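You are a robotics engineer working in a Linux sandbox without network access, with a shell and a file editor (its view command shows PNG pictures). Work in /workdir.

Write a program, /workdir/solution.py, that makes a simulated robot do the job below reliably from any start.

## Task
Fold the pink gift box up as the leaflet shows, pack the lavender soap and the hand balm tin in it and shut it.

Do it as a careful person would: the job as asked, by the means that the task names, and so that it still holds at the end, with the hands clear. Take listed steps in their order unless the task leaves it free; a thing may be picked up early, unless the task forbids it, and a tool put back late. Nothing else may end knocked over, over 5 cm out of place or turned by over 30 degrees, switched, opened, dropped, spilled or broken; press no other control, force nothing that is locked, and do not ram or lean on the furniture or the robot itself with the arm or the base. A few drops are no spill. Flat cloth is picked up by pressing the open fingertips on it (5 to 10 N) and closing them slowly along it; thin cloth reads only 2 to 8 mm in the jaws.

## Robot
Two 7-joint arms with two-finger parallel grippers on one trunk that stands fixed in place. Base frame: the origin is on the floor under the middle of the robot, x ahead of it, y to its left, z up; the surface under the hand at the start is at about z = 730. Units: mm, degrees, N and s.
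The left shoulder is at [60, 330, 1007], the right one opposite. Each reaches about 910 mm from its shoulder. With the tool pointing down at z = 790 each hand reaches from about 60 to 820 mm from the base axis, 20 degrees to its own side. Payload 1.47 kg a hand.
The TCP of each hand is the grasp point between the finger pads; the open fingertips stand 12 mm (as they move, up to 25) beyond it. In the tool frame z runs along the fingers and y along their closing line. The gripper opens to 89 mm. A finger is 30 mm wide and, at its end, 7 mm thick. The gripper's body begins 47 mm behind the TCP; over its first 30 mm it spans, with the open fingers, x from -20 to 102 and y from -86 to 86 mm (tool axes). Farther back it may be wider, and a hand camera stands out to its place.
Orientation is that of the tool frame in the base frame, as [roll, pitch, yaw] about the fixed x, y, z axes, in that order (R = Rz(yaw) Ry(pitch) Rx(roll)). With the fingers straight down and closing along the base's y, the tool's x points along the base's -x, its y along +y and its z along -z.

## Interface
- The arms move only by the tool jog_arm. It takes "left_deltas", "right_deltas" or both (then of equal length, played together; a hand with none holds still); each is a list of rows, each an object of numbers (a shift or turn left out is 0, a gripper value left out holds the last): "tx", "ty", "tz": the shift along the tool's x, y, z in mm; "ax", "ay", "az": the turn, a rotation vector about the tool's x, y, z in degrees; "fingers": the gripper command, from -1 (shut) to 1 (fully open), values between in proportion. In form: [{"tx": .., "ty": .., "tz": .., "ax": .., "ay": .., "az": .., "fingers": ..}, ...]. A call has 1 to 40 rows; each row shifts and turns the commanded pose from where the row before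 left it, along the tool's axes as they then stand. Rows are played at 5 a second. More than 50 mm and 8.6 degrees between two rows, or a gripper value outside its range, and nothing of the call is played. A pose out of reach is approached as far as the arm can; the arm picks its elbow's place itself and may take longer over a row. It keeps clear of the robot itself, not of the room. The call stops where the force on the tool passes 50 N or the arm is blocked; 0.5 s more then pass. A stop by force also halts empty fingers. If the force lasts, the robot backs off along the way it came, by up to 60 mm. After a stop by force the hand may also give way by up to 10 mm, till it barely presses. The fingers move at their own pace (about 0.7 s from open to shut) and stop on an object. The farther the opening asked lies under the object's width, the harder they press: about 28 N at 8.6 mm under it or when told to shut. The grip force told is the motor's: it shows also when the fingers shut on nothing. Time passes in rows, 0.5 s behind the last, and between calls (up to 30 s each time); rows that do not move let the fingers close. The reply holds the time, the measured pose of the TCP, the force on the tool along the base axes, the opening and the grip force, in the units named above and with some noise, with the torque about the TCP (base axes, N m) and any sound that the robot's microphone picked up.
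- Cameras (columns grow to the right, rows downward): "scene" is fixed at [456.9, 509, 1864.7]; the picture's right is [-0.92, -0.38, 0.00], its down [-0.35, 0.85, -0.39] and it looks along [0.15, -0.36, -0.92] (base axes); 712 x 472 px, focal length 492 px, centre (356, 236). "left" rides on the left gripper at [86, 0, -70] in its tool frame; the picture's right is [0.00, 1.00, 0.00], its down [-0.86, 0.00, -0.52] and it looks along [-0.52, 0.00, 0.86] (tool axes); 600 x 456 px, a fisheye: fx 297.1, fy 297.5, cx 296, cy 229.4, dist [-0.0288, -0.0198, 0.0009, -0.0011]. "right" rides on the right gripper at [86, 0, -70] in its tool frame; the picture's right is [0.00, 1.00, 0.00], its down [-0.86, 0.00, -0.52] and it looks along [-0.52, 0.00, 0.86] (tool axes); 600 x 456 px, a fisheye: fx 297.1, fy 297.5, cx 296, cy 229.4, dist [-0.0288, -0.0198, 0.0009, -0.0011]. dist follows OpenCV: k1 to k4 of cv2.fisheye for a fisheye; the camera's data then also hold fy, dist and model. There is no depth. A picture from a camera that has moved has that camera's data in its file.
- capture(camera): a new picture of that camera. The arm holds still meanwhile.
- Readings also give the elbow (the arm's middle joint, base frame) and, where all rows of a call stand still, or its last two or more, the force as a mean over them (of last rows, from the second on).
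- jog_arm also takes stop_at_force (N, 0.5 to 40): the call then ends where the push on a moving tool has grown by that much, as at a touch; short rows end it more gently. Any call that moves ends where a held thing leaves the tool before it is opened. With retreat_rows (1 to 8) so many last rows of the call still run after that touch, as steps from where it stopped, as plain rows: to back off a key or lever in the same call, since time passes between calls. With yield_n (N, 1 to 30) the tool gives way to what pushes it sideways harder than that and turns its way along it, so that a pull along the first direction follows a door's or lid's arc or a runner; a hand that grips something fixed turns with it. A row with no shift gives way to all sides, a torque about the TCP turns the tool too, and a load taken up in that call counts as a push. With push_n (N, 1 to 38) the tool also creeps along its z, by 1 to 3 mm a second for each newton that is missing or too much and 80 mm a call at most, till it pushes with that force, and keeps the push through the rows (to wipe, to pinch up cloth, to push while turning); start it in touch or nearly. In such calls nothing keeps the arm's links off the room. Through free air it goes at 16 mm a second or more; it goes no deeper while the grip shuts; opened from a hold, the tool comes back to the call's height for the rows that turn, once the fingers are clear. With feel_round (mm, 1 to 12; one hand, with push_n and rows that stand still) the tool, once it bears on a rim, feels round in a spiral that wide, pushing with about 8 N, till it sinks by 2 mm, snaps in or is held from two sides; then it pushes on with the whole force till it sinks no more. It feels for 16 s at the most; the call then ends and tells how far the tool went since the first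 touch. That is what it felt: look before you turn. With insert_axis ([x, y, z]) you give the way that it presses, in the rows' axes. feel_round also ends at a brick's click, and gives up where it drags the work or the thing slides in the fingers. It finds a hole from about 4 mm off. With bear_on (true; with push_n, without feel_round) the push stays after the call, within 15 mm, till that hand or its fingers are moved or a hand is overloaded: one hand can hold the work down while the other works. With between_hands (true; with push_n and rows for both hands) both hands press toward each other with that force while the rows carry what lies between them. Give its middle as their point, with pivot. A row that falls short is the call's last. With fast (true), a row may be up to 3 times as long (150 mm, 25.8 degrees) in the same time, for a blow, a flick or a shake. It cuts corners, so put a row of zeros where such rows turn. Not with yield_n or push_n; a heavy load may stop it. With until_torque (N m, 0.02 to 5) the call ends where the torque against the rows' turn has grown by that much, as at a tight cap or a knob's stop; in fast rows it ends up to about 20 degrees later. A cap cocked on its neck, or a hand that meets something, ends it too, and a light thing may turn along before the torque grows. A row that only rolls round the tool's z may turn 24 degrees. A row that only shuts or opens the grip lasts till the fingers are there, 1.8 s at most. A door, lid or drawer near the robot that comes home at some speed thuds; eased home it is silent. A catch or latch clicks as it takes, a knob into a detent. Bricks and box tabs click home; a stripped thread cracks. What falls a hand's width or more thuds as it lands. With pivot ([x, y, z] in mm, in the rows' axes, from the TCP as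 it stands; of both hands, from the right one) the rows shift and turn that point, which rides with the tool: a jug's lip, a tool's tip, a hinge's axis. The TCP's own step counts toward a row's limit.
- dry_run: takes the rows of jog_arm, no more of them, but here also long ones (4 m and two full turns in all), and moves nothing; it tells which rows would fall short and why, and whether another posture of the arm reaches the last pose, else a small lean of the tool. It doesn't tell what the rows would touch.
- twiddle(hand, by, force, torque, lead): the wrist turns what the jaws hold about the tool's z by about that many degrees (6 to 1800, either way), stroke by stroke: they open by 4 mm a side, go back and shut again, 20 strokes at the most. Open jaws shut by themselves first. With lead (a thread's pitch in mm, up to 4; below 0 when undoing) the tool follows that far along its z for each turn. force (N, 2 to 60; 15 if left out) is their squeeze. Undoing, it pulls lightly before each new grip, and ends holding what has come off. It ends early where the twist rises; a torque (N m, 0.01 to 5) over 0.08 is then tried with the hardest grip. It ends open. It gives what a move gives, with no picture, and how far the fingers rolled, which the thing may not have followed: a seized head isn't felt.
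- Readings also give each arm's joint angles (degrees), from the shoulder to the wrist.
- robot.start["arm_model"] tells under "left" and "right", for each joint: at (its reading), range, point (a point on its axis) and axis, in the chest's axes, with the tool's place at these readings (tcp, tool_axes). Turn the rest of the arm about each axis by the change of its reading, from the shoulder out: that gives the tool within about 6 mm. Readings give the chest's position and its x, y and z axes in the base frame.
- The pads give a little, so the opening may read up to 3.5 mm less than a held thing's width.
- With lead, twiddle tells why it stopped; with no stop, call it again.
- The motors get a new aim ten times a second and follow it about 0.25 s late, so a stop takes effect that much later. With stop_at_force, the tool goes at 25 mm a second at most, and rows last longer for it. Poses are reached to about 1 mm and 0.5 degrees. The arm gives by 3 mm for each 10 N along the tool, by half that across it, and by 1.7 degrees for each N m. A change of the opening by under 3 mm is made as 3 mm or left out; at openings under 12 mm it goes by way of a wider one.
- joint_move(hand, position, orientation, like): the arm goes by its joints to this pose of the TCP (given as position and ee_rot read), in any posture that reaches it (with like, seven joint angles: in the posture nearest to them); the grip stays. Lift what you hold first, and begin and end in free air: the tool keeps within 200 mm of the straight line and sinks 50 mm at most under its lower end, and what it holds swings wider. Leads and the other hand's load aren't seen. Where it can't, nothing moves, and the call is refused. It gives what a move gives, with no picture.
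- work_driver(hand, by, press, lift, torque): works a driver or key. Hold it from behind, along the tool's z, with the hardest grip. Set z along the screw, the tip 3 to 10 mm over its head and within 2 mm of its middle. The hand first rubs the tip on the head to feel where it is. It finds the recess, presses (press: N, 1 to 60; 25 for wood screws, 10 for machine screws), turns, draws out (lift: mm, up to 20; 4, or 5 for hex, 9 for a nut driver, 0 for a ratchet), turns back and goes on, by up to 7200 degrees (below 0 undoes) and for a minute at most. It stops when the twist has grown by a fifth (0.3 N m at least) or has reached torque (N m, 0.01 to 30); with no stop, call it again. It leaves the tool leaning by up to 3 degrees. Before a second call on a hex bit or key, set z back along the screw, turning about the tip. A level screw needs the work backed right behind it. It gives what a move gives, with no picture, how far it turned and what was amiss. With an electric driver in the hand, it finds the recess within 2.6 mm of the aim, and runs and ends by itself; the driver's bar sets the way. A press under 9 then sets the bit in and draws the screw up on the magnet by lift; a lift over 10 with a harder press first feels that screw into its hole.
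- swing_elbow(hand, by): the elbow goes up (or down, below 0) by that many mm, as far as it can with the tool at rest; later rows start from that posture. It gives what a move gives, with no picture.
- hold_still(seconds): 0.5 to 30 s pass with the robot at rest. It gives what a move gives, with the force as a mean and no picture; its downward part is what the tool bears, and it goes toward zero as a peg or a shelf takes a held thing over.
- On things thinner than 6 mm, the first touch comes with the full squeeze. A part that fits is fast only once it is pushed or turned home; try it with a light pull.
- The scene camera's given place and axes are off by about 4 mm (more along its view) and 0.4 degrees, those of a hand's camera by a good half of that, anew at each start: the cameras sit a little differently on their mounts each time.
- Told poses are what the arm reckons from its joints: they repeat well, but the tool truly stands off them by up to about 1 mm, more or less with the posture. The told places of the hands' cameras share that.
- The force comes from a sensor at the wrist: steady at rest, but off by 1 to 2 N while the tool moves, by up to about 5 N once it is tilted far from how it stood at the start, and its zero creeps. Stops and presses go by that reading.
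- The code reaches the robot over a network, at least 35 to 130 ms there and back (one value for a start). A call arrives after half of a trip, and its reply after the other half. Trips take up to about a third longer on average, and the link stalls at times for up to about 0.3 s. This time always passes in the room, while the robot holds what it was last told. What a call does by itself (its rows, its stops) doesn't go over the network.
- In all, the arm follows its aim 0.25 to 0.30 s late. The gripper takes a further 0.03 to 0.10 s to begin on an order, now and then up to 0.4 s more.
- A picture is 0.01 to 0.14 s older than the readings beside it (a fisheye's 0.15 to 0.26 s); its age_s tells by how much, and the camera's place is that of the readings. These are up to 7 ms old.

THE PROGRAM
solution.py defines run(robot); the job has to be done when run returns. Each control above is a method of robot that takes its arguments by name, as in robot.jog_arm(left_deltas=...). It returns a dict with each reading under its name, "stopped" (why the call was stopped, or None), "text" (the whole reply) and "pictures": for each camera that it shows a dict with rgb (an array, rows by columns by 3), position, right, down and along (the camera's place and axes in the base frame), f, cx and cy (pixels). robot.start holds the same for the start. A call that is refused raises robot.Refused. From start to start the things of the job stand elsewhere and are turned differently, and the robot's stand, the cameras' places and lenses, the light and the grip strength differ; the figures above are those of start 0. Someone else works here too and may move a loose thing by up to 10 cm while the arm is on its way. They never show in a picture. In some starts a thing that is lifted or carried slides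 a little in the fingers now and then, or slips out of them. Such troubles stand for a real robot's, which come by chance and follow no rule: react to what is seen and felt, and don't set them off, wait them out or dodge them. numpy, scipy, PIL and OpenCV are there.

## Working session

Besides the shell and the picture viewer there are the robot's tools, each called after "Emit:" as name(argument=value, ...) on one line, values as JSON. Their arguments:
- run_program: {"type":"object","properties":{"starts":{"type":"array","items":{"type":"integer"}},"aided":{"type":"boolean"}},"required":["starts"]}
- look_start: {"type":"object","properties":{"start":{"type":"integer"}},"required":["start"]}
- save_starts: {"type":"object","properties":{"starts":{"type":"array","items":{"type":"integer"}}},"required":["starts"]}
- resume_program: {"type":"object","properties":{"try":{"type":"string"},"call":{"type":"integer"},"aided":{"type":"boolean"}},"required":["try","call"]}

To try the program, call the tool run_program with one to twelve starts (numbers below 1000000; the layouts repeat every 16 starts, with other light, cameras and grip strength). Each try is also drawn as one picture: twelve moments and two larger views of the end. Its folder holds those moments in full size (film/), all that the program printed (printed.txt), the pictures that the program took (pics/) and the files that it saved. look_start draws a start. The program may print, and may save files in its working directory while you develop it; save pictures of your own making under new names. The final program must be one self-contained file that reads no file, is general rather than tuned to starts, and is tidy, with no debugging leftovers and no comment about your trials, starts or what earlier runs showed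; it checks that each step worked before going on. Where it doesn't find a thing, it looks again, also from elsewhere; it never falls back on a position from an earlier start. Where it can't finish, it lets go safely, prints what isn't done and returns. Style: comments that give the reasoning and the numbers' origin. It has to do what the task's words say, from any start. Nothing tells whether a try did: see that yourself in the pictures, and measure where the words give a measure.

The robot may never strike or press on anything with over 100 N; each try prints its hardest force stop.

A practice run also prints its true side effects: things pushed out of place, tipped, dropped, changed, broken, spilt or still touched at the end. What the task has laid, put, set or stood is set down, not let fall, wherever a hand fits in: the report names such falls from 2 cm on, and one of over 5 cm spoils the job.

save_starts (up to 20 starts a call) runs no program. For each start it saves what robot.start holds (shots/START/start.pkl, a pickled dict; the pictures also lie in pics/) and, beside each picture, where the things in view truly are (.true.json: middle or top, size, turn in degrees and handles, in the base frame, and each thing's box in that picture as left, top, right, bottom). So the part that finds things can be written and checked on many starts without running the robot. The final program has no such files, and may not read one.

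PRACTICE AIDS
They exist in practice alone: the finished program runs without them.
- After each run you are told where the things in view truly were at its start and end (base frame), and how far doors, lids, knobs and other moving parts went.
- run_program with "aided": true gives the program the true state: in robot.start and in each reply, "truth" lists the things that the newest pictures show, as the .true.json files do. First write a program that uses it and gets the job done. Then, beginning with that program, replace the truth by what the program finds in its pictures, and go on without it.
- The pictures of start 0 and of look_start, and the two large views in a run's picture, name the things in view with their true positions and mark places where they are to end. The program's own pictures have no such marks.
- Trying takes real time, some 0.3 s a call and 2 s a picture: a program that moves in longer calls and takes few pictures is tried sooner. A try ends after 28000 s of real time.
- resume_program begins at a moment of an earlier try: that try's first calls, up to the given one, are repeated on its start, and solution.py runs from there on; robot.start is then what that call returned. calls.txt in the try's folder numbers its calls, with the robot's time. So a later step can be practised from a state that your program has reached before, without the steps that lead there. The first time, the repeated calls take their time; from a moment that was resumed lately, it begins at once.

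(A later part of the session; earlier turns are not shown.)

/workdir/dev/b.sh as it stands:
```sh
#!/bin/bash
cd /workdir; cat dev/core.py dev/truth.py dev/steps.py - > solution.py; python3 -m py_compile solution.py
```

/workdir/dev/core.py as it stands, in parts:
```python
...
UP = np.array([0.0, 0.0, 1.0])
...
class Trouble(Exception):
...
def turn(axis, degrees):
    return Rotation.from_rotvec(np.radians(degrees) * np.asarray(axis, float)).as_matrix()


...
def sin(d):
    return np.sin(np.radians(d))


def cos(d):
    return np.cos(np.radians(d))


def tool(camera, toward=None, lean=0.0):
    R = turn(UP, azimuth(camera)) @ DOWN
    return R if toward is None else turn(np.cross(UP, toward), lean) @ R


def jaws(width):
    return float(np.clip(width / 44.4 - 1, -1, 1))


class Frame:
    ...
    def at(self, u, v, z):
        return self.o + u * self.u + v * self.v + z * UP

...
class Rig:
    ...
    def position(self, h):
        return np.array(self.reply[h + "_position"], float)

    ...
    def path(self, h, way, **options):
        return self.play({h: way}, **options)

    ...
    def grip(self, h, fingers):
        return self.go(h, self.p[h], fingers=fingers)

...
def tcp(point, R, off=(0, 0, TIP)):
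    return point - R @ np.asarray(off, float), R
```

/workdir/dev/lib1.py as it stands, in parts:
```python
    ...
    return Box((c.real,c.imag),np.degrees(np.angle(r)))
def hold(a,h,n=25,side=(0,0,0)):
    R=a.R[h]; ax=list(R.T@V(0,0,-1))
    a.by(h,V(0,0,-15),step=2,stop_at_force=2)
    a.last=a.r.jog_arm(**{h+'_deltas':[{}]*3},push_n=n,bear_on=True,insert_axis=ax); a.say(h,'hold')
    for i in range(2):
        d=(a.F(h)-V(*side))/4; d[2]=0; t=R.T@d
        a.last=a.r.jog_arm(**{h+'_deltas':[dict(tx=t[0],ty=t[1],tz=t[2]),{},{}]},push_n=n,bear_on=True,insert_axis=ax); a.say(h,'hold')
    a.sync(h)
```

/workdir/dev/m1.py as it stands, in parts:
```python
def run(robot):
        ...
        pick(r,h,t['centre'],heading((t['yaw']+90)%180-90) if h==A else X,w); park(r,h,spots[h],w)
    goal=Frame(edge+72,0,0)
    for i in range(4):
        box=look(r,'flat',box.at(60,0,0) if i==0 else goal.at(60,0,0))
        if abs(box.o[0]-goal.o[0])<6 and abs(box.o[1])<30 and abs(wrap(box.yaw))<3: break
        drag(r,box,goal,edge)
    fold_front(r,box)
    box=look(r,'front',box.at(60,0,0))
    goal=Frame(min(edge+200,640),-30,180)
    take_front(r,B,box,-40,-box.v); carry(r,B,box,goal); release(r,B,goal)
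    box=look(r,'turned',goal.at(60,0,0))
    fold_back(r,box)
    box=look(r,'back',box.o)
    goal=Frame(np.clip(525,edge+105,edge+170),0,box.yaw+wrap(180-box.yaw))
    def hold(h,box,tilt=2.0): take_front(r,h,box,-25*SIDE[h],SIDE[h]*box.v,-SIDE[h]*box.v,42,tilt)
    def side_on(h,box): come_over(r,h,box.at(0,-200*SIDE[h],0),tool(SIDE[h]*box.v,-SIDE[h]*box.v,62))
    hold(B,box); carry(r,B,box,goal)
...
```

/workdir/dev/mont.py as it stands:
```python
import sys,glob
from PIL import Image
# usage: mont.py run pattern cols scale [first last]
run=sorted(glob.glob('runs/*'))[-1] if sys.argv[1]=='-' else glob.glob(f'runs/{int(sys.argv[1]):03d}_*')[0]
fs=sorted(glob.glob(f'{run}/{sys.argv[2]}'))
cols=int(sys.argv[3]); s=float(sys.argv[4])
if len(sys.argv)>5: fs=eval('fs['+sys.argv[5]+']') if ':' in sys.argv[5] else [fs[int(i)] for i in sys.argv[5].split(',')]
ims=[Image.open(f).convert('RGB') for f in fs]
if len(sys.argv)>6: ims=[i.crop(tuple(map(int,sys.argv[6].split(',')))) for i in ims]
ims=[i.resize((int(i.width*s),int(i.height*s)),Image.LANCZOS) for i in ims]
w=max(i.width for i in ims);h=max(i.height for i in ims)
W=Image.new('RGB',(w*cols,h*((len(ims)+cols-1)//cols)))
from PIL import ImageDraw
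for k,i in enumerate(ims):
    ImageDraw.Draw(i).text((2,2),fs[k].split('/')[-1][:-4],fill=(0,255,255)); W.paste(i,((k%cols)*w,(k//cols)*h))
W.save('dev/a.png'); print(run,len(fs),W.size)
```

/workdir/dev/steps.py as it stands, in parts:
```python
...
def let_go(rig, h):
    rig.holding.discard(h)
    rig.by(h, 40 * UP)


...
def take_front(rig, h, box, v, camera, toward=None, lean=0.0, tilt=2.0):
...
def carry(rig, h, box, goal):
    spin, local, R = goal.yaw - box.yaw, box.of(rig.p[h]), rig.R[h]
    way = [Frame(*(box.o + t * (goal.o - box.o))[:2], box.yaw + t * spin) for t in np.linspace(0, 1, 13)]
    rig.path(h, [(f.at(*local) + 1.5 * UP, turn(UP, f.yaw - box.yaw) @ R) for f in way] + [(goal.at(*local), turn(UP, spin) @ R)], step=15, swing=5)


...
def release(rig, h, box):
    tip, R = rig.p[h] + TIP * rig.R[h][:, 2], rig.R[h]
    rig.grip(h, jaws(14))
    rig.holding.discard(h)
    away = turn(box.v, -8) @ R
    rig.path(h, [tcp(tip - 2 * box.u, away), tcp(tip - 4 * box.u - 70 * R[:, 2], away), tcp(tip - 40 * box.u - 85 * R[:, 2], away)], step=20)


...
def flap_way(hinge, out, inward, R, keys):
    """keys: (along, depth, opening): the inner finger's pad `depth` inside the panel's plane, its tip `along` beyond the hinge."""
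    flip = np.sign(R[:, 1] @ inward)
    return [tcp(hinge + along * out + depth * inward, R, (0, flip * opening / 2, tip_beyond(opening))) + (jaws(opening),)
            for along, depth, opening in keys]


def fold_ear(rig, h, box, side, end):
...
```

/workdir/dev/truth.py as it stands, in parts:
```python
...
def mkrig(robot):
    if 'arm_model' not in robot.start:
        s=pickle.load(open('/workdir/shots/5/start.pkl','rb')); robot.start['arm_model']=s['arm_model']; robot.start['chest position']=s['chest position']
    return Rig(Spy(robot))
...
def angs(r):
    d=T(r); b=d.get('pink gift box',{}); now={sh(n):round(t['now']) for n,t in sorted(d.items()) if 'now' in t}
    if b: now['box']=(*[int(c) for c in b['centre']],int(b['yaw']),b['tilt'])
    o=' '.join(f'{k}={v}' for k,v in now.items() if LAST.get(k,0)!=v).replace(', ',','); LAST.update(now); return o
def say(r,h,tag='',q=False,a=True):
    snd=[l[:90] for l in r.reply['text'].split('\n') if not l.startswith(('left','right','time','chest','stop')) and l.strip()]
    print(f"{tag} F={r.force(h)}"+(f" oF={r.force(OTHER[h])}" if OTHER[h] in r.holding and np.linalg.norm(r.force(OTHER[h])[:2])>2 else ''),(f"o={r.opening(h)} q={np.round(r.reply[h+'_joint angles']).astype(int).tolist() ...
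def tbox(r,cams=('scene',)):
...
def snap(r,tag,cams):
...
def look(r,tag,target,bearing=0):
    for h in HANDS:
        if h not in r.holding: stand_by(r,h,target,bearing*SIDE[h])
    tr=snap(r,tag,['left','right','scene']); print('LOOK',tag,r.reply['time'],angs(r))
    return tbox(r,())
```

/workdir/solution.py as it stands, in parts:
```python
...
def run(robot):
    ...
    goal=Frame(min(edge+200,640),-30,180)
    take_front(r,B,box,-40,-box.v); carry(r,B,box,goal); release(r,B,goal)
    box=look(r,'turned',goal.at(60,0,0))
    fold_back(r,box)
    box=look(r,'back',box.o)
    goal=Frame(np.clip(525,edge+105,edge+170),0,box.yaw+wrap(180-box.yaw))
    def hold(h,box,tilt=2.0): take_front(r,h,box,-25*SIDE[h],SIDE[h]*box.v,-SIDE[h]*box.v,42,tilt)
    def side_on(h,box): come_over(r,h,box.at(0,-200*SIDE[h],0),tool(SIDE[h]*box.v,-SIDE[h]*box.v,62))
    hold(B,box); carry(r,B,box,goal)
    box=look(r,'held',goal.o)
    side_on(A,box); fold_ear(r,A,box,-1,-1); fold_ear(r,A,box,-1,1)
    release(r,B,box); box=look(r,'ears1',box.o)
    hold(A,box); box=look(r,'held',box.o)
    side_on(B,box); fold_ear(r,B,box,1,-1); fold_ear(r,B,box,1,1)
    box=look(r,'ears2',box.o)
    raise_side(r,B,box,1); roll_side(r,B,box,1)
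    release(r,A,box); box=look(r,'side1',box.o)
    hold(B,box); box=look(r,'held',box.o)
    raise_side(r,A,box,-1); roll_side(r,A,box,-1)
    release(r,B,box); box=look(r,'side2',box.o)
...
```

Emit:
run_program(starts=[0], aided=true)

```text
start 0: the program crashed; ended at 168 s after 110 calls; force stops 0; side effects: none; picture: runs/040_start0/film.png
truly, at the start (base frame, mm): pink gift box middle [594.0, 81.0, 731.0], turned -114.0 degrees; lavender soap middle [651.0, 395.0, 739.0], turned -95.0 degrees; pink gift box inside top [597.0, 79.0, 732.0], turned -114.0 degrees; hand balm tin middle [649.0, -275.0, 739.0], turned -105.0 degrees; pink gift box right inner wall middle [519.0, -86.0, 731.0], turned to -0.0 degrees (shut 90.0, open 0.0); pink gift box right wall top middle [532.0, -56.0, 731.0], turned to -0.0 degrees (shut 90.0, open 0.0); pink gift box right back ear middle [623.0, -49.0, 731.0], turned to 0.0 degrees (shut 90.0, open 0.0); pink gift box right lid wing middle [701.0, -78.0, 731.0], turned to 0.0 degrees (shut 90.0, open 0.0); pink gift box right outer wall middle [546.0, -26.0, 731.0], turned to -0.0 degrees (shut 90.0, open 0.0); pink gift box right front ear middle [477.0, 17.0, 731.0], turned to -0.0 degrees (shut 90.0, open 0.0); pink gift box back wall middle [668.0, 47.0, 731.0], turned to -0.0 degrees (shut 90.0, open 0.0); pink gift box lid middle [742.0, 14.0, 731.0], turned to -0.0 degrees (shut 90.0, open 0.0); pink gift box tuck flap middle [813.0, -18.0, 731.0], turned to -0.0 degrees (shut 90.0, open 0.0); pink gift box front wall middle [519.0, 114.0, 731.0], turned to 0.0 degrees (shut 90.0, open 0.0); pink gift box left lid wing middle [784.0, 105.0, 731.0], turned to 0.0 degrees (shut 90.0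, open 0.0); pink gift box left back ear middle [710.0, 144.0, 731.0], turned to 0.0 degrees (shut 90.0, open 0.0)
truly, at the end (base frame, mm): pink gift box middle [639.0, -29.0, 731.0], turned 90.0 degrees; lavender soap middle [581.0, 450.0, 739.0], turned 180.0 degrees; pink gift box inside top [635.0, -29.0, 732.0], turned 90.0 degrees; hand balm tin middle [582.0, -449.0, 739.0], turned -104.0 degrees; pink gift box front wall middle [692.0, -29.0, 762.0], turned to 87.2 degrees (shut 90.0, open 0.0); pink gift box right front ear middle [695.0, 77.0, 760.0], turned to -8.1 degrees (shut 90.0, open 0.0); pink gift box right outer wall middle [639.0, 88.0, 731.0], turned to -0.0 degrees (shut 90.0, open 0.0); pink gift box right wall top middle [639.0, 122.0, 731.0], turned to 0.0 degrees (shut 90.0, open 0.0); pink gift box left front ear middle [695.0, -134.0, 760.0], turned to -8.1 degrees (shut 90.0, open 0.0); pink gift box back wall middle [557.0, -29.0, 731.0], turned to -0.0 degrees (shut 90.0, open 0.0); pink gift box right back ear middle [559.0, 77.0, 731.0], turned to 0.0 degrees (shut 90.0, open 0.0); pink gift box right inner wall middle [639.0, 154.0, 731.0], turned to 0.0 degrees (shut 90.0, open 0.0); pink gift box left outer wall middle [639.0, -146.0, 731.0], turned to 0.3 degrees (shut 90.0, open 0.0); pink gift box left wall top middle [639.0, -179.0, 731.0], turned to -0.0 degrees (shut 90.0, open 0.0); pink gift box left back ear middle [559.0, -135.0, 731.0], turned to 0.6 degrees (shut 90.0, open 0.0); pink gift box lid middle [476.0, -29.0, 731.0], turned to 0.1 degrees (shut 90.0, open 0.0)
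truly, parts that move: pink gift box right inner wall turns from 90 (shut) to 0 (open) degrees: -0 at the start, -0 to 0.1 on the way, 0 at the end; pink gift box right wall top turns from 90 (shut) to 0 (open) degrees: -0 at the start, -0.1 to -0 on the way, 0 at the end; pink gift box right back ear turns from 90 (shut) to 0 (open) degrees: 0 at the start, 0 to 0 on the way, 0 at the end; pink gift box right lid wing turns from 90 (shut) to 0 (open) degrees: 0 at the start, 0 to 0 on the way, 0 at the end; pink gift box right outer wall turns from 90 (shut) to 0 (open) degrees: -0 at the start, -0 to -0 on the way, -0 at the end; pink gift box right front ear turns from 90 (shut) to 0 (open) degrees: -0 at the start, -20.7 to -0 on the way, -8.1 at the end; pink gift box back wall turns from 90 (shut) to 0 (open) degrees: -0 at the start, -0 to 0.2 on the way, -0 at the end; pink gift box lid turns from 90 (shut) to 0 (open) degrees: -0 at the start, -0 to 0.3 on the way, 0.1 at the end
LOOK survey 6.9 box=(594,81,731,-114,0)
LOOK cal 11.9 
LOOK cal 20.5 
picked F=[-0.1 -0.1 -0.2] o=46.0 q=[0, 41, -12, 93, 23, 51, 60]  
picked F=[-0.1 -0.4  0.2] o=44.4 q=[6, 46, -2, 82, 2, 62, 4]  
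LOOK flat 59.1 
{'left': (0, 180), 'right': (0, -180)}
pressed F=[ 0.4 -0.3  8.6]   
dragged F=[-0.2  2.8  6.4] oF=[ 3.   3.2 10.4] o=0.0 q=[9, 24, 9, 124, -7, 31, 11]  box=(536,10,731,-93,0)
LOOK flat 85.7 box=(534,9,731,-92,0)
{'left': (0, 180), 'right': (0, -180)}
pressed F=[-1.3 -0.5 10.4]   
dragged F=[0.1 3.  8.3] oF=[4.  2.  8.8] o=0.0 q=[13, 24, 5, 124, -3, 31, 19]  box=(529,3,731,-91,0)
LOOK flat 106.9 box=(526,2,731,-90,0)
hold F=[-1.   0.9 14.6] o=0.0 q=[9, 36, 11, 112, 62, 36, -36]  box=(527,2,731,-90,0)
under F=[-2.6 -0.2 -0.6] o=0.0 q=[-68, -50, 138, 146, 46, -19, 129]  fw=4
top155 F=[-2.9 -0.2  6.2]   fw=146 lfe=-16 rfe=-16 box=(530,2,731,-89,0)
held F=[-2.5  0.   5.5]   fw=147 lfe=-21 rfe=-21
off F=[ 0.  -0.1  0. ]   fw=87 lfe=-8 rfe=-8
LOOK front 151.4 box=(529,2,731,-89,0)
gripped F=[ 0.4 -0.6  0.5] o=2.1 q=[28, 22, 7, 121, -7, 35, 130]  box=(530,2,731,-89,0)
Traceback (most recent call last):
  File "solution.py", line 598, in run
    take_front(r,B,box,-40,-box.v); carry(r,B,box,goal); release(r,B,goal)
                                                         ~~~~~~~^^^^^^^^^^
  File "solution.py", line 413, in release
    rig.path(h, [tcp(tip - 2 * box.u, away), tcp(tip - 4 * box.u - 70 * R[:, 2], away), tcp(tip - 40 * box.u - 85 * R[:, 2], away)], step=20)
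    ~~~~~~~~^^^^^^^^^^^^^^^^^^^^^^^^^^^^^^^^^^^^^^^^^^^^^^^^^^^^^^^^^^^^^^^^^^^^^^^^^^^^^^^^^^^^^^^^^^^^^^^^^^^^^^^^^^^^^^^^^^^^^^^^^^^^^^^^^
  File "solution.py", line 177, in path
    return self.play({h: way}, **options)
           ~~~~~~~~~^^^^^^^^^^^^^^^^^^^^^
  File "solution.py", line 167, in play
    raise Trouble(f"the {h} hand fell short of its aim: {self.reply['text'][:300]}")
<run_path>.Trouble: the right hand fell short of its aim: time: 168.2
left_position: [568.5, 140.7, 1057.5]
left_ee_rot: [156.9, -5.6, 2.5]
left_wrist_force: [-0.3, 0.1, -0.5]
left_wrist_torque: [-0.02, -0.06, 0.01]
left_opening: 0.0
left_grip_force: 22.9
left_joint angles: [8.9, 2.7, 3.8, 104.0, 23.2, 63.6, 5.3]
left_elbow: [125.1, 316.0, 1297.1]
right_po
```

```bash
cd /workdir; python3 - <<'E'
s=open('dev/m1.py').read()
s=s.replace("goal=Frame(min(edge+200,640),-30,180)","goal=Frame(min(edge+200,625),-40,180)").replace("take_front(r,B,box,-40,-box.v); carry(r,B,box,goal); release(r,B,goal)","take_front(r,B,box,35,-box.v); carry(r,B,box,goal); r.grip(B,jaws(20)); let_go(r,B)")
open('dev/m1.py','w').write(s)
s=open('dev/core.py').read()
s=s.replace("""raise Trouble(f"the {h} hand fell short of its aim: {self.reply['text'][:300]}")""","""raise Trouble(f"the {h} hand fell short of its aim {now[h][0]} {self.position(h)} {self.reply[h+'_joint angles']}")""")
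open('dev/core.py','w').write(s)
E
dev/b.sh < dev/m1.py; cp runs/040_start0/looks.pkl dev/looks0a.pkl; python3 dev/mont.py - 'pics/*[tf]t.png' 3 0.8 0,1,2,3,4,5,6,7,9,14,16,17; grep -n "151.4\|151.[0-9] s" runs/040_start0/calls.txt
```

```text
101:101 151.4 s joint_move
102:102 151.4 s capture
103:103 151.5 s capture
104:104 151.6 s captureTraceback (most recent call last):
  File "/workdir/dev/mont.py", line 7, in <module>
    if len(sys.argv)>5: fs=eval('fs['+sys.argv[5]+']') if ':' in sys.argv[5] else [fs[int(i)] for i in sys.argv[5].split(',')]
                                                                                   ~~^^^^^^^^
IndexError: list index out of range
```

View /workdir/dev/a.png

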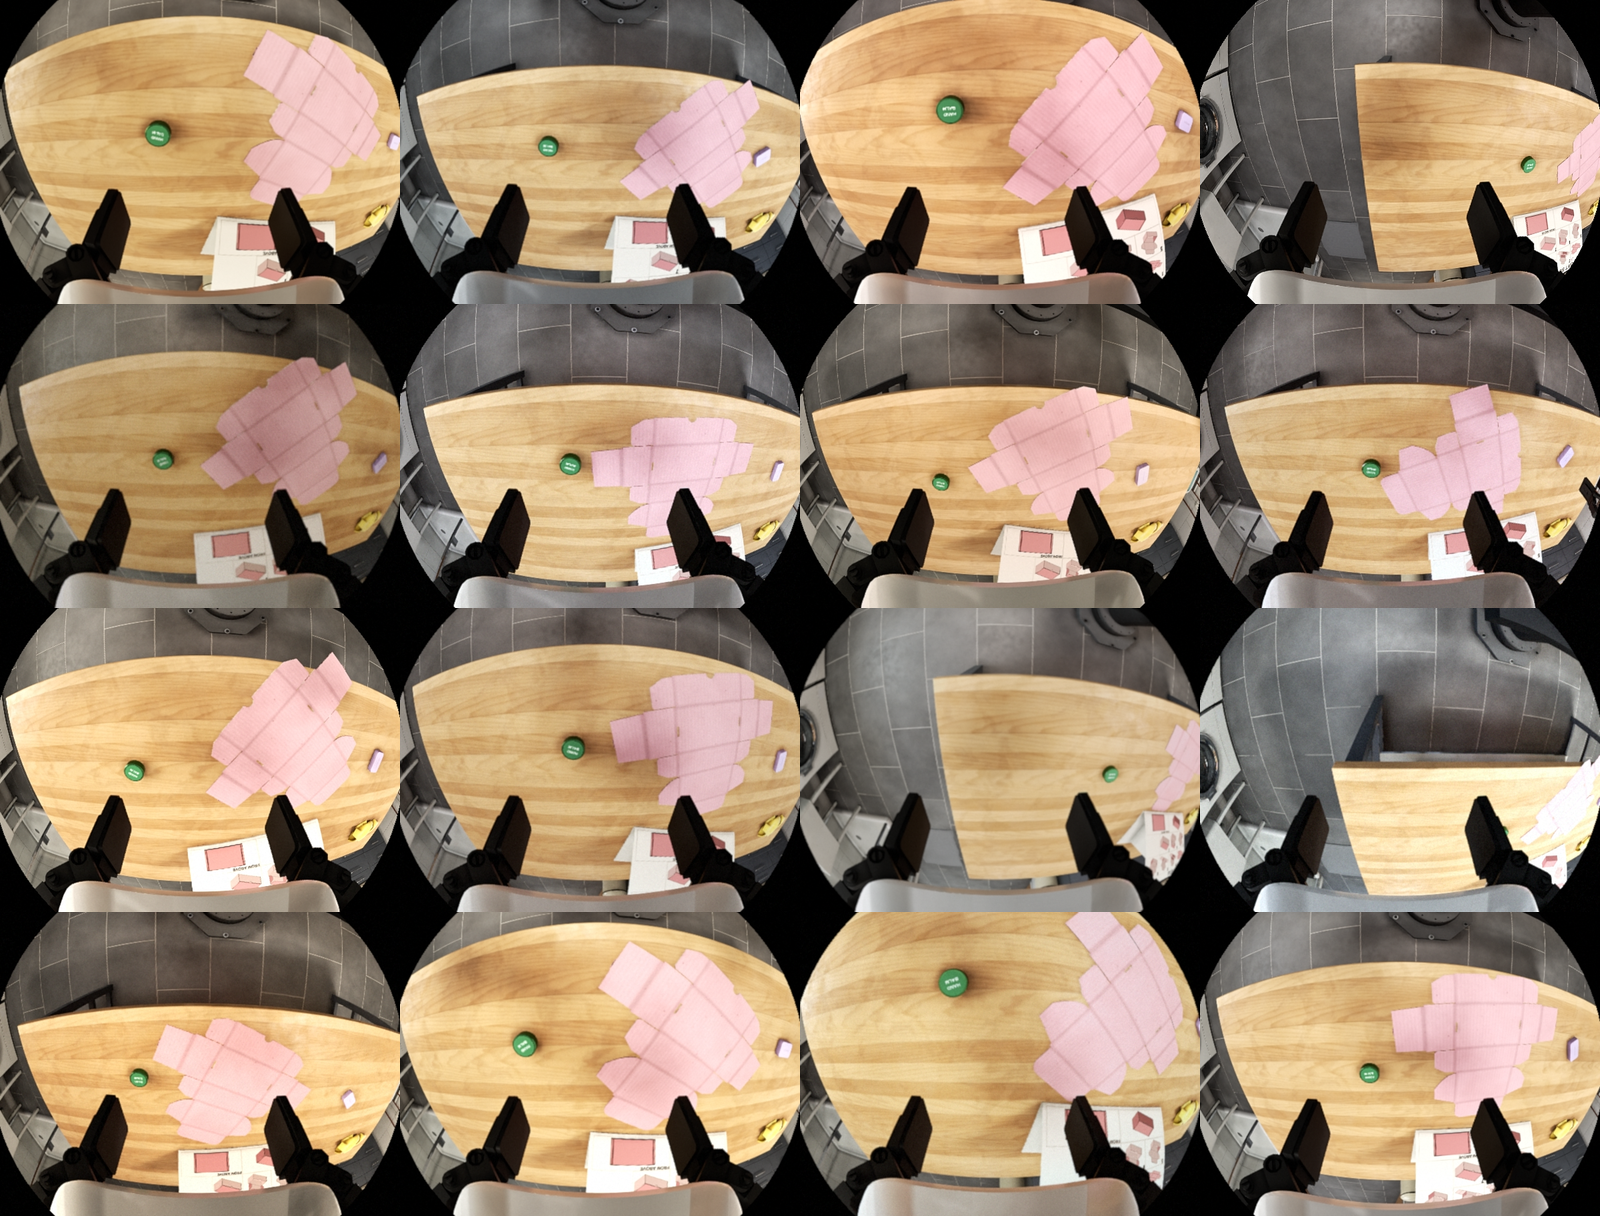

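Emit:
run_program(starts=[0], aided=true)

```text
start 0: the program crashed; ended at 419 s after 259 calls; force stops 0; side effects: gift box right front ear is still touched; picture: runs/041_start0/film.png
truly, at the start (base frame, mm): pink gift box middle [594.0, 81.0, 731.0], turned -114.0 degrees; lavender soap middle [651.0, 395.0, 739.0], turned -95.0 degrees; pink gift box inside top [597.0, 79.0, 732.0], turned -114.0 degrees; hand balm tin middle [649.0, -275.0, 739.0], turned -105.0 degrees; pink gift box right inner wall middle [519.0, -86.0, 731.0], turned to -0.0 degrees (shut 90.0, open 0.0); pink gift box right wall top middle [532.0, -56.0, 731.0], turned to -0.0 degrees (shut 90.0, open 0.0); pink gift box right back ear middle [623.0, -49.0, 731.0], turned to 0.0 degrees (shut 90.0, open 0.0); pink gift box right lid wing middle [701.0, -78.0, 731.0], turned to 0.0 degrees (shut 90.0, open 0.0); pink gift box right outer wall middle [546.0, -26.0, 731.0], turned to -0.0 degrees (shut 90.0, open 0.0); pink gift box right front ear middle [477.0, 17.0, 731.0], turned to -0.0 degrees (shut 90.0, open 0.0); pink gift box back wall middle [668.0, 47.0, 731.0], turned to -0.0 degrees (shut 90.0, open 0.0); pink gift box lid middle [742.0, 14.0, 731.0], turned to -0.0 degrees (shut 90.0, open 0.0); pink gift box tuck flap middle [813.0, -18.0, 731.0], turned to -0.0 degrees (shut 90.0, open 0.0); pink gift box front wall middle [519.0, 114.0, 731.0], turned to 0.0 degrees (shut 90.0, open 0.0); pink gift box left lid wing middle [784.0, 105.0, 731.0], turned to 0.0 degrees (shut 90.0, open 0.0); pink gift box left back ear middle [710.0, 144.0, 731.0], turned to 0.0 degrees (shut 90.0, open 0.0)
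truly, at the end (base frame, mm): pink gift box middle [562.0, -1.0, 731.0], turned 89.0 degrees; lavender soap middle [580.0, 450.0, 739.0], turned -180.0 degrees; pink gift box inside top [558.0, -1.0, 732.0], turned 89.0 degrees; hand balm tin middle [582.0, -450.0, 739.0], turned -105.0 degrees; pink gift box right front ear middle [592.0, 83.0, 760.0], turned to 85.6 degrees (shut 90.0, open 0.0); pink gift box right outer wall middle [564.0, 116.0, 731.0], turned to 0.4 degrees (shut 90.0, open 0.0); pink gift box right back ear middle [501.0, 106.0, 758.0], turned to 0.8 degrees (shut 90.0, open 0.0); pink gift box right wall top middle [565.0, 149.0, 732.0], turned to 21.0 degrees (shut 90.0, open 0.0); pink gift box front wall middle [612.0, -2.0, 762.0], turned to 91.4 degrees (shut 90.0, open 0.0); pink gift box right lid wing middle [463.0, 101.0, 832.0], turned to -1.4 degrees (shut 90.0, open 0.0); pink gift box right inner wall middle [565.0, 179.0, 744.0], turned to -0.9 degrees (shut 90.0, open 0.0); pink gift box back wall middle [498.0, 0.0, 759.0], turned to 64.3 degrees (shut 90.0, open 0.0); pink gift box lid middle [462.0, 0.0, 832.0], turned to -0.5 degrees (shut 90.0, open 0.0); pink gift box left front ear middle [589.0, -87.0, 760.0], turned to 85.2 degrees (shut 90.0, open 0.0); pink gift box tuck flap middle [428.0, 1.0, 902.0], turned to 1.0 degrees (shut 90.0, open 0.0); pink gift box left back ear middle [498.0, -106.0, 758.0], turned to 4.9 degrees (shut 90.0, open 0.0)
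truly, parts that move: pink gift box right inner wall turns from 90 (shut) to 0 (open) degrees: -0 at the start, -0.9 to 14.1 on the way, -0.9 at the end; pink gift box right wall top turns from 90 (shut) to 0 (open) degrees: -0 at the start, -0.3 to 21 on the way, 21 at the end; pink gift box right back ear turns from 90 (shut) to 0 (open) degrees: 0 at the start, -21.5 to 13.6 on the way, 0.8 at the end; pink gift box right lid wing turns from 90 (shut) to 0 (open) degrees: 0 at the start, -2.2 to 0 on the way, -1.4 at the end; pink gift box right outer wall turns from 90 (shut) to 0 (open) degrees: -0 at the start, -5.7 to 2.4 on the way, 0.4 at the end; pink gift box right front ear turns from 90 (shut) to 0 (open) degrees: -0 at the start, -27.7 to 152.5 on the way, 85.6 at the end; pink gift box back wall turns from 90 (shut) to 0 (open) degrees: -0 at the start, -0 to 149.9 on the way, 64.3 at the end; pink gift box lid turns from 90 (shut) to 0 (open) degrees: -0 at the start, -10.1 to 0.7 on the way, -0.5 at the end
row=-4 box=(566,-14,733,90,1)
off F=[ 0.  -0.6  0.3] oF=[ 1.8 -1.4  4.5]   bw=89 fw=88 lid=-1 rbe=2 row=-2 rwt=1 box=(559,-1,733,90,1)
LOOK ears1 287.9 bw=88 llw=-1 box=(559,-1,731,90,0)
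gripped F=[ 0.5 -0.7  0.7] o=2.1 q=[3, 42, 17, 99, 48, 41, -112]  row=0 box=(560,-1,731,90,0)
LOOK held 294.4 
e2 F=[ 0.2 -1.   0.1]   lfe=140
e3 F=[ 0.1 -0.5 -0.2]   lfe=151
off F=[ 0.3 -0.4  0. ]   lfe=85
e2 F=[ -4.  -18.1   4.8] oF=[ 5.7 13.9  2.4]   bw=116 fw=89 lbe=16 liw=1 low=-6 lwt=5 lid=-8 rlw=-2 box=(570,12,734,90,1)
e3 F=[ -2.3 -15.9   6.5] oF=[ 4.4 14.1  1.8]   bw=112 low=-5 lwt=4 lid=-1 row=1 box=(568,12,733,90,1)
off F=[ 0.4 -0.6  0.2]   bw=89 fw=88 lbe=3 low=-2 lwt=1 lid=0 rbe=1 box=(560,-2,733,90,1)
LOOK ears2 329.4 bw=88 rlw=-1
unrolled F=[-0.5  0.2  3. ]   bw=83 fw=89 lbe=4 liw=14 low=2 lwt=19 rfe=85 box=(560,0,733,89,1)
raised F=[ 0.4 -0.5  0. ] o=0.0 q=[6, 30, -8, 114, 74, 71, -51]  bw=80 fw=88 liw=-1 low=1 lwt=21 row=0 box=(559,0,732,89,1)
155 o=20.5 F=[ 0.8 -0.8  0.3]   box=(560,0,732,90,1)
166 o=14.0 F=[ 0.8 -0.9  0.4]   
pinch F=[1.  0.2 0.4] o=2.1 q=[49, 36, -26, 106, 22, 44, 11]  lfe=90
open F=[ 0.7 -0.9  0.3]   lfe=85
LOOK side1 367.0 low=0 box=(560,0,731,90,0)
gripped F=[ 0.6 -0.3  0.1] o=2.1 q=[3, 41, 17, 100, 49, 41, -112]  box=(560,-1,731,90,0)
LOOK held 374.2 
unrolled F=[ 0.4 -0.8  1.9]   bw=61 lbe=5 low=1 riw=14 row=2 rwt=18 box=(561,-2,732,90,0)
raised F=[ 0.4 -0.4  0.1] o=0.0 q=[-6, 30, 6, 113, 70, 66, -50]  bw=64 low=0 riw=-1 row=0 rwt=21 box=(561,-1,732,90,0)
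155 o=21.2 F=[ 0.5 -0.3  0. ]   rfe=86 box=(561,-1,731,90,0)
166 o=12.9 F=[ 0.6 -0.4  0. ]   
pinch F=[ 0.5 -1.5  0. ] o=2.1 q=[41, 34, -17, 106, 14, 42, 16]  rfe=90
open F=[ 0.4 -0.2 -0.1]   rfe=86
LOOK side2 411.8 
Traceback (most recent call last):
  File "solution.py", line 617, in run
    for h in HANDS: come_over(r,h,box.at(0,-130*SIDE[h],0),tool(SIDE[h]*box.v,-SIDE[h]*box.v,15)); press_tab(r,h,box,-SIDE[h]); stand_by(r,h,box.o)
                                                                                                   ~~~~~~~~~^^^^^^^^^^^^^^^^^^
  File "solution.py", line 472, in press_tab
    land(rig, h)
    ~~~~^^^^^^^^
  File "solution.py", line 305, in land
    raise Trouble("nothing under the fingers")
<run_path>.Trouble: nothing under the fingers
```

```bash
cd /workdir; sed -n '/^def fold_ear/,/^def fold_wing/p' runs/030_start5/solution.py | head -24; cat runs/030_start5/printed.txt | cut -c1-170 | head -12; echo; sed -n '/LOOK front/,/LOOK ears1/p' runs/041_start0/printed.txt | cut -c1-200; ls runs/041_start0/film
```

```text
def fold_ear(rig, h, box, side, end):
    out, inward = side * box.v, -end * box.u
    R = turn(box.v, -12 if end > 0 else 0) @ tool(-out, out, 62)
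    way = lambda *keys: flap_way(box.at(end * 52, side * 83.4, 26), out, inward, R, keys)
    start, = way((36, -26, 0))
    rig.path(h, [(start[0] + 50 * out + 60 * UP,) + start[1:], start])
    rig.path(h, way((34, 0, 0), (28, 16, 22), (20, 27, 36), (0, 29, 36), (-14, 27, 34), (-17, 20, 24)), step=8); say(rig,h,'e2')
    rig.path(h, way(*[(-17, 12.5, 15)] * 15)); say(rig,h,'e3')
    rig.path(h, way((-17, 19, 24), (-14, 27, 34), (20, 29, 36), (70, 29, 36)), step=8); say(rig,h,'off')


def fold_wing(rig, h, box, side, free):
gripped F=[-0.3 -0.4  0.4] o=2.1 q=[3, 37, 19, 107, 49, 38, -111]   bw=84 fw=87 lbe=-10 lfe=-10 lid=1 rbe=89 rfe=89 riw=102 rlw=1 row=90 rwt=77 box=(524,0,731,90,0)
[524.   -0.2 730. ] 180.0
e2 F=[-1.   0.4 -0.3]    lfe=138 liw=1 lwt=1
e3 F=[-0.5  0.5 -0.4]    lfe=150
off F=[-0.5  0.5 -0.2]    lfe=84
e2 F=[-1.2 -0.5 -0.2]    bw=91 lbe=138 rbe=90 rfe=90
e3 F=[-1.8 -0.1  0.3]    lbe=155
off F=[-0.6  0.5 -0.4]    lbe=87 rfe=89
unrolled F=[0.  0.2 0.3]    liw=6 low=12 lwt=7 lid=0 box=(523,0,731,90,0)
raised F=[-0.7  0.1 -0.4] o=0.0 q=[12, 26, -14, 121, 76, 73, -54]   lbe=88 lfe=86 liw=7 low=63
155 o=20.3 F=[-0.1  0.5  0.5]    lbe=89 lfe=89 liw=63 low=89 lwt=101 box=(524,0,731,90,0)
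166 o=17.1 F=[-0.6  3.8  3.1] oF=[ 0.3 -3.2 -0.1]    liw=65 lwt=100 box=(524,-2,731,91,0)

LOOK front 159.8 box=(526,3,731,-91,0)
gripped F=[ 0.7 -0.9  0.4] o=2.1 q=[40, 29, 3, 110, -4, 40, 136]  fw=88 box=(525,2,731,-91,0)
LOOK turned 184.9 box=(625,-39,731,90,0)
hold F=[-1.4  0.8 14.5] o=0.0 q=[5, 40, 7, 101, 41, 41, -22]  box=(625,-40,731,89,0)
under F=[-0.6  0.1 -0.1] o=0.0 q=[1, 23, 49, 150, -110, 46, 59]  lid=1 box=(625,-40,731,90,0)
top155 F=[-4.8 -2.9  7.5]   bw=148 lbe=-13 rbe=-13 box=(628,-40,731,90,0)
held F=[-2.9 -2.   5.6]   bw=150 fw=85 lbe=-22 lid=-1 rbe=-22
off F=[-0.3  0.  -0.1]   bw=89 lbe=-9 lid=0 rbe=-9 tf=1
LOOK back 235.7 bw=88 box=(626,-38,731,90,0)
gripped F=[ 0.6 -0.4  1.1] o=2.1 q=[0, 51, 16, 82, 40, 50, -107]  bw=87 fw=88 box=(625,-39,731,91,0)
LOOK held 246.8 box=(558,-1,731,90,0)
e2 F=[-0.3  0.3  0.1]   rfe=140
e3 F=[-0.5 -0.3  0.3]   rfe=152
off F=[ 0.1 -0.1  0.2]   rfe=86
e2 F=[-4.3 16.5  5.4] oF=[  6.1 -13.7   4.1]   bw=118 fw=89 llw=-2 low=2 lid=-10 rbe=14 riw=1 row=-6 rwt=4 box=(567,-13,733,89,2)
e3 F=[-2.4 15.8  6.1] oF=[  5.  -14.4   4.2]   bw=113 low=1 lid=-3 row=-4 box=(566,-14,733,90,1)
off F=[ 0.  -0.6  0.3] oF=[ 1.8 -1.4  4.5]   bw=89 fw=88 lid=-1 rbe=2 row=-2 rwt=1 box=(559,-1,733,90,1)
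LOOK ears1 287.9 bw=88 llw=-1 box=(559,-1,731,90,0)
00_0s.png
01_13s.png
02_49s.png
03_68s.png
04_101s.png
05_126s.png
06_185s.png
07_223s.png
08_288s.png
09_330s.png
10_394s.png
11_419s.png
```

```bash
cd /workdir; awk '$2>245 && $2<290' runs/041_start0/calls.txt | tr '\n' ';'; cp runs/041_start0/looks.pkl dev/looks0a.pkl; cp dev/m1.py dev/full.py
```

```text
154 245.7 s jog_arm;155 246.8 s joint_move;156 246.8 s capture;157 246.9 s capture;158 246.9 s capture;159 250.3 s joint_move;160 252.3 s jog_arm;161 255.5 s jog_arm;162 259.1 s jog_arm;163 262.5 s jog_arm;164 264.3 s jog_arm;165 267.7 s jog_arm;166 271.4 s jog_arm;167 274.8 s jog_arm;168 276.2 s jog_arm;169 278.2 s jog_arm;170 280.2 s jog_arm;171 283.3 s joint_move;172 285.1 s jog_arm;173 287.9 s joint_move;174 288.0 s capture;175 288.0 s capture;176 288.1 s capture;
```

```bash
cd /workdir; cat > dev/m1.py <<'E'
def run(robot):
    r=mkrig(robot); h='left'; r.holding.add('right')
    box=tbox(r); angs(r); side,end=-1,1
    out, inward = side * box.v, -end * box.u
    R = turn(box.v, -12) @ tool(-out, out, 62)
    way = lambda *keys: flap_way(box.at(end * 52, side * 83.4, 26), out, inward, R, keys)
    start, = way((36, -26, 0))
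    r.path(h, [(start[0] + 50 * out + 60 * UP,) + start[1:]]); say(r,h,'a')
    r.path(h, [(start[0] + 20 * out + 24 * UP,) + start[1:]]); say(r,h,'b')
    r.path(h, [start]); say(r,h,'c'); snap(r,'c',['right'])
    for k in [(35,-12,0),(34, 0, 0), (28, 16, 22), (20, 27, 36), (10,28,36),(0, 29, 36)]:
        r.path(h,way(k),step=8); say(r,h,str(k))
        if k[0] in (28,20,0): snap(r,'k',['right'])
E
dev/b.sh < dev/m1.py
```

```text
(no output)
```

Emit:
resume_program(try="041_start0", call=163, aided=true)

```text
start 0: the program ran to its end; ended at 272 s after 14 calls; force stops 0; side effects: gift box front is still touched; gift box left dust is still touched; gift box right back ear is still touched; picture: runs/042_start0/film.png
truly, at the start (base frame, mm): pink gift box middle [594.0, 81.0, 731.0], turned -114.0 degrees; lavender soap middle [651.0, 395.0, 739.0], turned -95.0 degrees; pink gift box inside top [597.0, 79.0, 732.0], turned -114.0 degrees; hand balm tin middle [649.0, -275.0, 739.0], turned -105.0 degrees; pink gift box right inner wall middle [519.0, -86.0, 731.0], turned to -0.0 degrees (shut 90.0, open 0.0); pink gift box right wall top middle [532.0, -56.0, 731.0], turned to -0.0 degrees (shut 90.0, open 0.0); pink gift box right back ear middle [623.0, -49.0, 731.0], turned to 0.0 degrees (shut 90.0, open 0.0); pink gift box right lid wing middle [701.0, -78.0, 731.0], turned to 0.0 degrees (shut 90.0, open 0.0); pink gift box right outer wall middle [546.0, -26.0, 731.0], turned to -0.0 degrees (shut 90.0, open 0.0); pink gift box right front ear middle [477.0, 17.0, 731.0], turned to -0.0 degrees (shut 90.0, open 0.0); pink gift box back wall middle [668.0, 47.0, 731.0], turned to -0.0 degrees (shut 90.0, open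 0.0); pink gift box lid middle [742.0, 14.0, 731.0], turned to -0.0 degrees (shut 90.0, open 0.0); pink gift box tuck flap middle [813.0, -18.0, 731.0], turned to -0.0 degrees (shut 90.0, open 0.0); pink gift box front wall middle [519.0, 114.0, 731.0], turned to 0.0 degrees (shut 90.0, open 0.0); pink gift box left lid wing middle [784.0, 105.0, 731.0], turned to 0.0 degrees (shut 90.0, open 0.0); pink gift box left back ear middle [710.0, 144.0, 731.0], turned to 0.0 degrees (shut 90.0, open 0.0)
truly, at the end (base frame, mm): pink gift box middle [566.0, -8.0, 734.0], turned 89.0 degrees; lavender soap middle [580.0, 450.0, 739.0], turned -180.0 degrees; pink gift box inside top [562.0, -8.0, 735.0], turned 89.0 degrees; hand balm tin middle [582.0, -450.0, 739.0], turned -105.0 degrees; pink gift box right back ear middle [536.0, 97.0, 760.0], turned to 15.6 degrees (shut 90.0, open 0.0); pink gift box front wall middle [617.0, -10.0, 764.0], turned to 89.0 degrees (shut 90.0, open 0.0); pink gift box right outer wall middle [569.0, 109.0, 734.0], turned to -6.8 degrees (shut 90.0, open 0.0); pink gift box left front ear middle [620.0, -115.0, 760.0], turned to -12.8 degrees (shut 90.0, open 0.0); pink gift box right wall top middle [569.0, 142.0, 731.0], turned to 4.9 degrees (shut 90.0, open 0.0); pink gift box right lid wing middle [562.0, 89.0, 840.0], turned to 0.0 degrees (shut 90.0, open 0.0); pink gift box right front ear middle [597.0, 75.0, 766.0], turned to 85.5 degrees (shut 90.0, open 0.0); pink gift box lid middle [559.0, -11.0, 836.0], turned to -10.0 degrees (shut 90.0, open 0.0); pink gift box right inner wall middle [570.0, 175.0, 731.0], turned to 0.8 degrees (shut 90.0, open 0.0); pink gift box left lid wing middle [557.0, -112.0, 834.0], turned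 to -1.6 degrees (shut 90.0, open 0.0); pink gift box back wall middle [529.0, -8.0, 761.0], turned to 118.1 degrees (shut 90.0, open 0.0); pink gift box left outer wall middle [563.0, -125.0, 731.0], turned to 1.8 degrees (shut 90.0, open 0.0)
truly, parts that move: pink gift box right inner wall turns from 90 (shut) to 0 (open) degrees: -0 at the start, -0 to 0.8 on the way, 0.8 at the end; pink gift box right wall top turns from 90 (shut) to 0 (open) degrees: -0 at the start, -0.3 to 4.9 on the way, 4.9 at the end; pink gift box right back ear turns from 90 (shut) to 0 (open) degrees: 0 at the start, -21.5 to 17.2 on the way, 15.6 at the end; pink gift box right lid wing turns from 90 (shut) to 0 (open) degrees: 0 at the start, 0 to 0 on the way, 0 at the end; pink gift box right outer wall turns from 90 (shut) to 0 (open) degrees: -0 at the start, -6.8 to 0.2 on the way, -6.8 at the end; pink gift box right front ear turns from 90 (shut) to 0 (open) degrees: -0 at the start, -27.7 to 152.5 on the way, 85.5 at the end; pink gift box back wall turns from 90 (shut) to 0 (open) degrees: -0 at the start, -0 to 149.9 on the way, 118.1 at the end; pink gift box lid turns from 90 (shut) to 0 (open) degrees: -0 at the start, -10 to 0.7 on the way, -10 at the end
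a F=[-0.9  0.3  0. ]   
b F=[-0.1 -0.3 -0.4]   
c F=[-0.3  0.1 -0.3]   
(35, -12, 0) F=[-0.6 -0.2 -0.3]   rbe=7
(34, 0, 0) F=[-1.2 -0.5 -0.6]   bw=96 rbe=14 box=(558,-1,731,90,1)
(28, 16, 22) F=[-2.9  2.9 -0.1] oF=[ 3.  -2.5  2.8]   bw=104 fw=90 low=1 rbe=17 row=-2 rwt=2 box=(563,-3,733,89,1)
(20, 27, 36) F=[-4.3  4.6  0.8] oF=[ 3.9 -3.2  2.4]   bw=111 fw=91 lid=-1 riw=1 row=-5 rwt=3 box=(564,-3,735,89,2)
(10, 28, 36) F=[-5.4  8.2  1.5] oF=[ 4.1 -5.5  3. ]   bw=114 fw=90 llw=-1 low=2 lid=-6 rbe=16 row=-6 rwt=4 box=(564,-6,735,89,2)
(0, 29, 36) F=[-6.9 10.5  2.1] oF=[ 4.8 -8.2  3.4]   bw=118 fw=89 llw=-2 lid=-10 row=-7 rwt=5 box=(566,-8,734,89,2)
```

```bash
cd /workdir; python3 - <<'E'
s=open('dev/steps.py').read()
a=s.index('def fold_ear('); b=s.index('def fold_wing')
s=s[:a]+'''def fold_ear(rig, h, box, side, end):
    out, inward = side * box.v, -end * box.u
    hinge = box.at(end * 52, side * 83.4, 26)
    swung = lambda angle: cos(angle) * out + sin(angle) * inward
    hook = lambda angle: tcp(hinge + 47 * swung(angle) - 23 * swung(35) - 13 * swung(125) - 7 * UP, tool(-swung(35), swung(35), 62)) + (-1.0,)
    R = turn(box.v, -12 if end > 0 else 0) @ tool(-out, out, 62)
    way = lambda *keys: flap_way(hinge, out, inward, R, keys)
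    start = hook(-28)
    rig.path(h, [(start[0] + 55 * out + 40 * UP,) + start[1:], start]); say(rig,h,'e0')
    rig.path(h, [hook(a) for a in range(-14, 57, 10)], step=8); say(rig,h,'e1')
    rig.path(h, way((20, 27, 36), (0, 29, 36), (-14, 27, 34), (-17, 20, 24)), step=8); say(rig,h,'e2')
    rig.path(h, way(*[(-17, 12.5, 15)] * 15)); say(rig,h,'e3')
    rig.path(h, way((-17, 19, 24), (-14, 27, 34), (20, 29, 36), (70, 29, 36)), step=8); say(rig,h,'off')


'''+s[b:]
open('dev/steps.py','w').write(s)
f=open('dev/full.py').read()
a=f.index("    def hold("); b=f.index("    hold(B,box); carry"); c=f.index("    release(r,B,box); box=look(r,'ears1'")
open('dev/m1.py','w').write("def run(robot):\n    r=mkrig(robot); A,B='left','right'; r.holding.add(B); box=tbox(r); angs(r); spots={A:(581,450),B:(582,-450)}\n"+f[a:b]+"    fold_ear(r,A,box,-1,1)\n"+f[c:])
E
dev/b.sh < dev/m1.py
```

```text
(no output)
```

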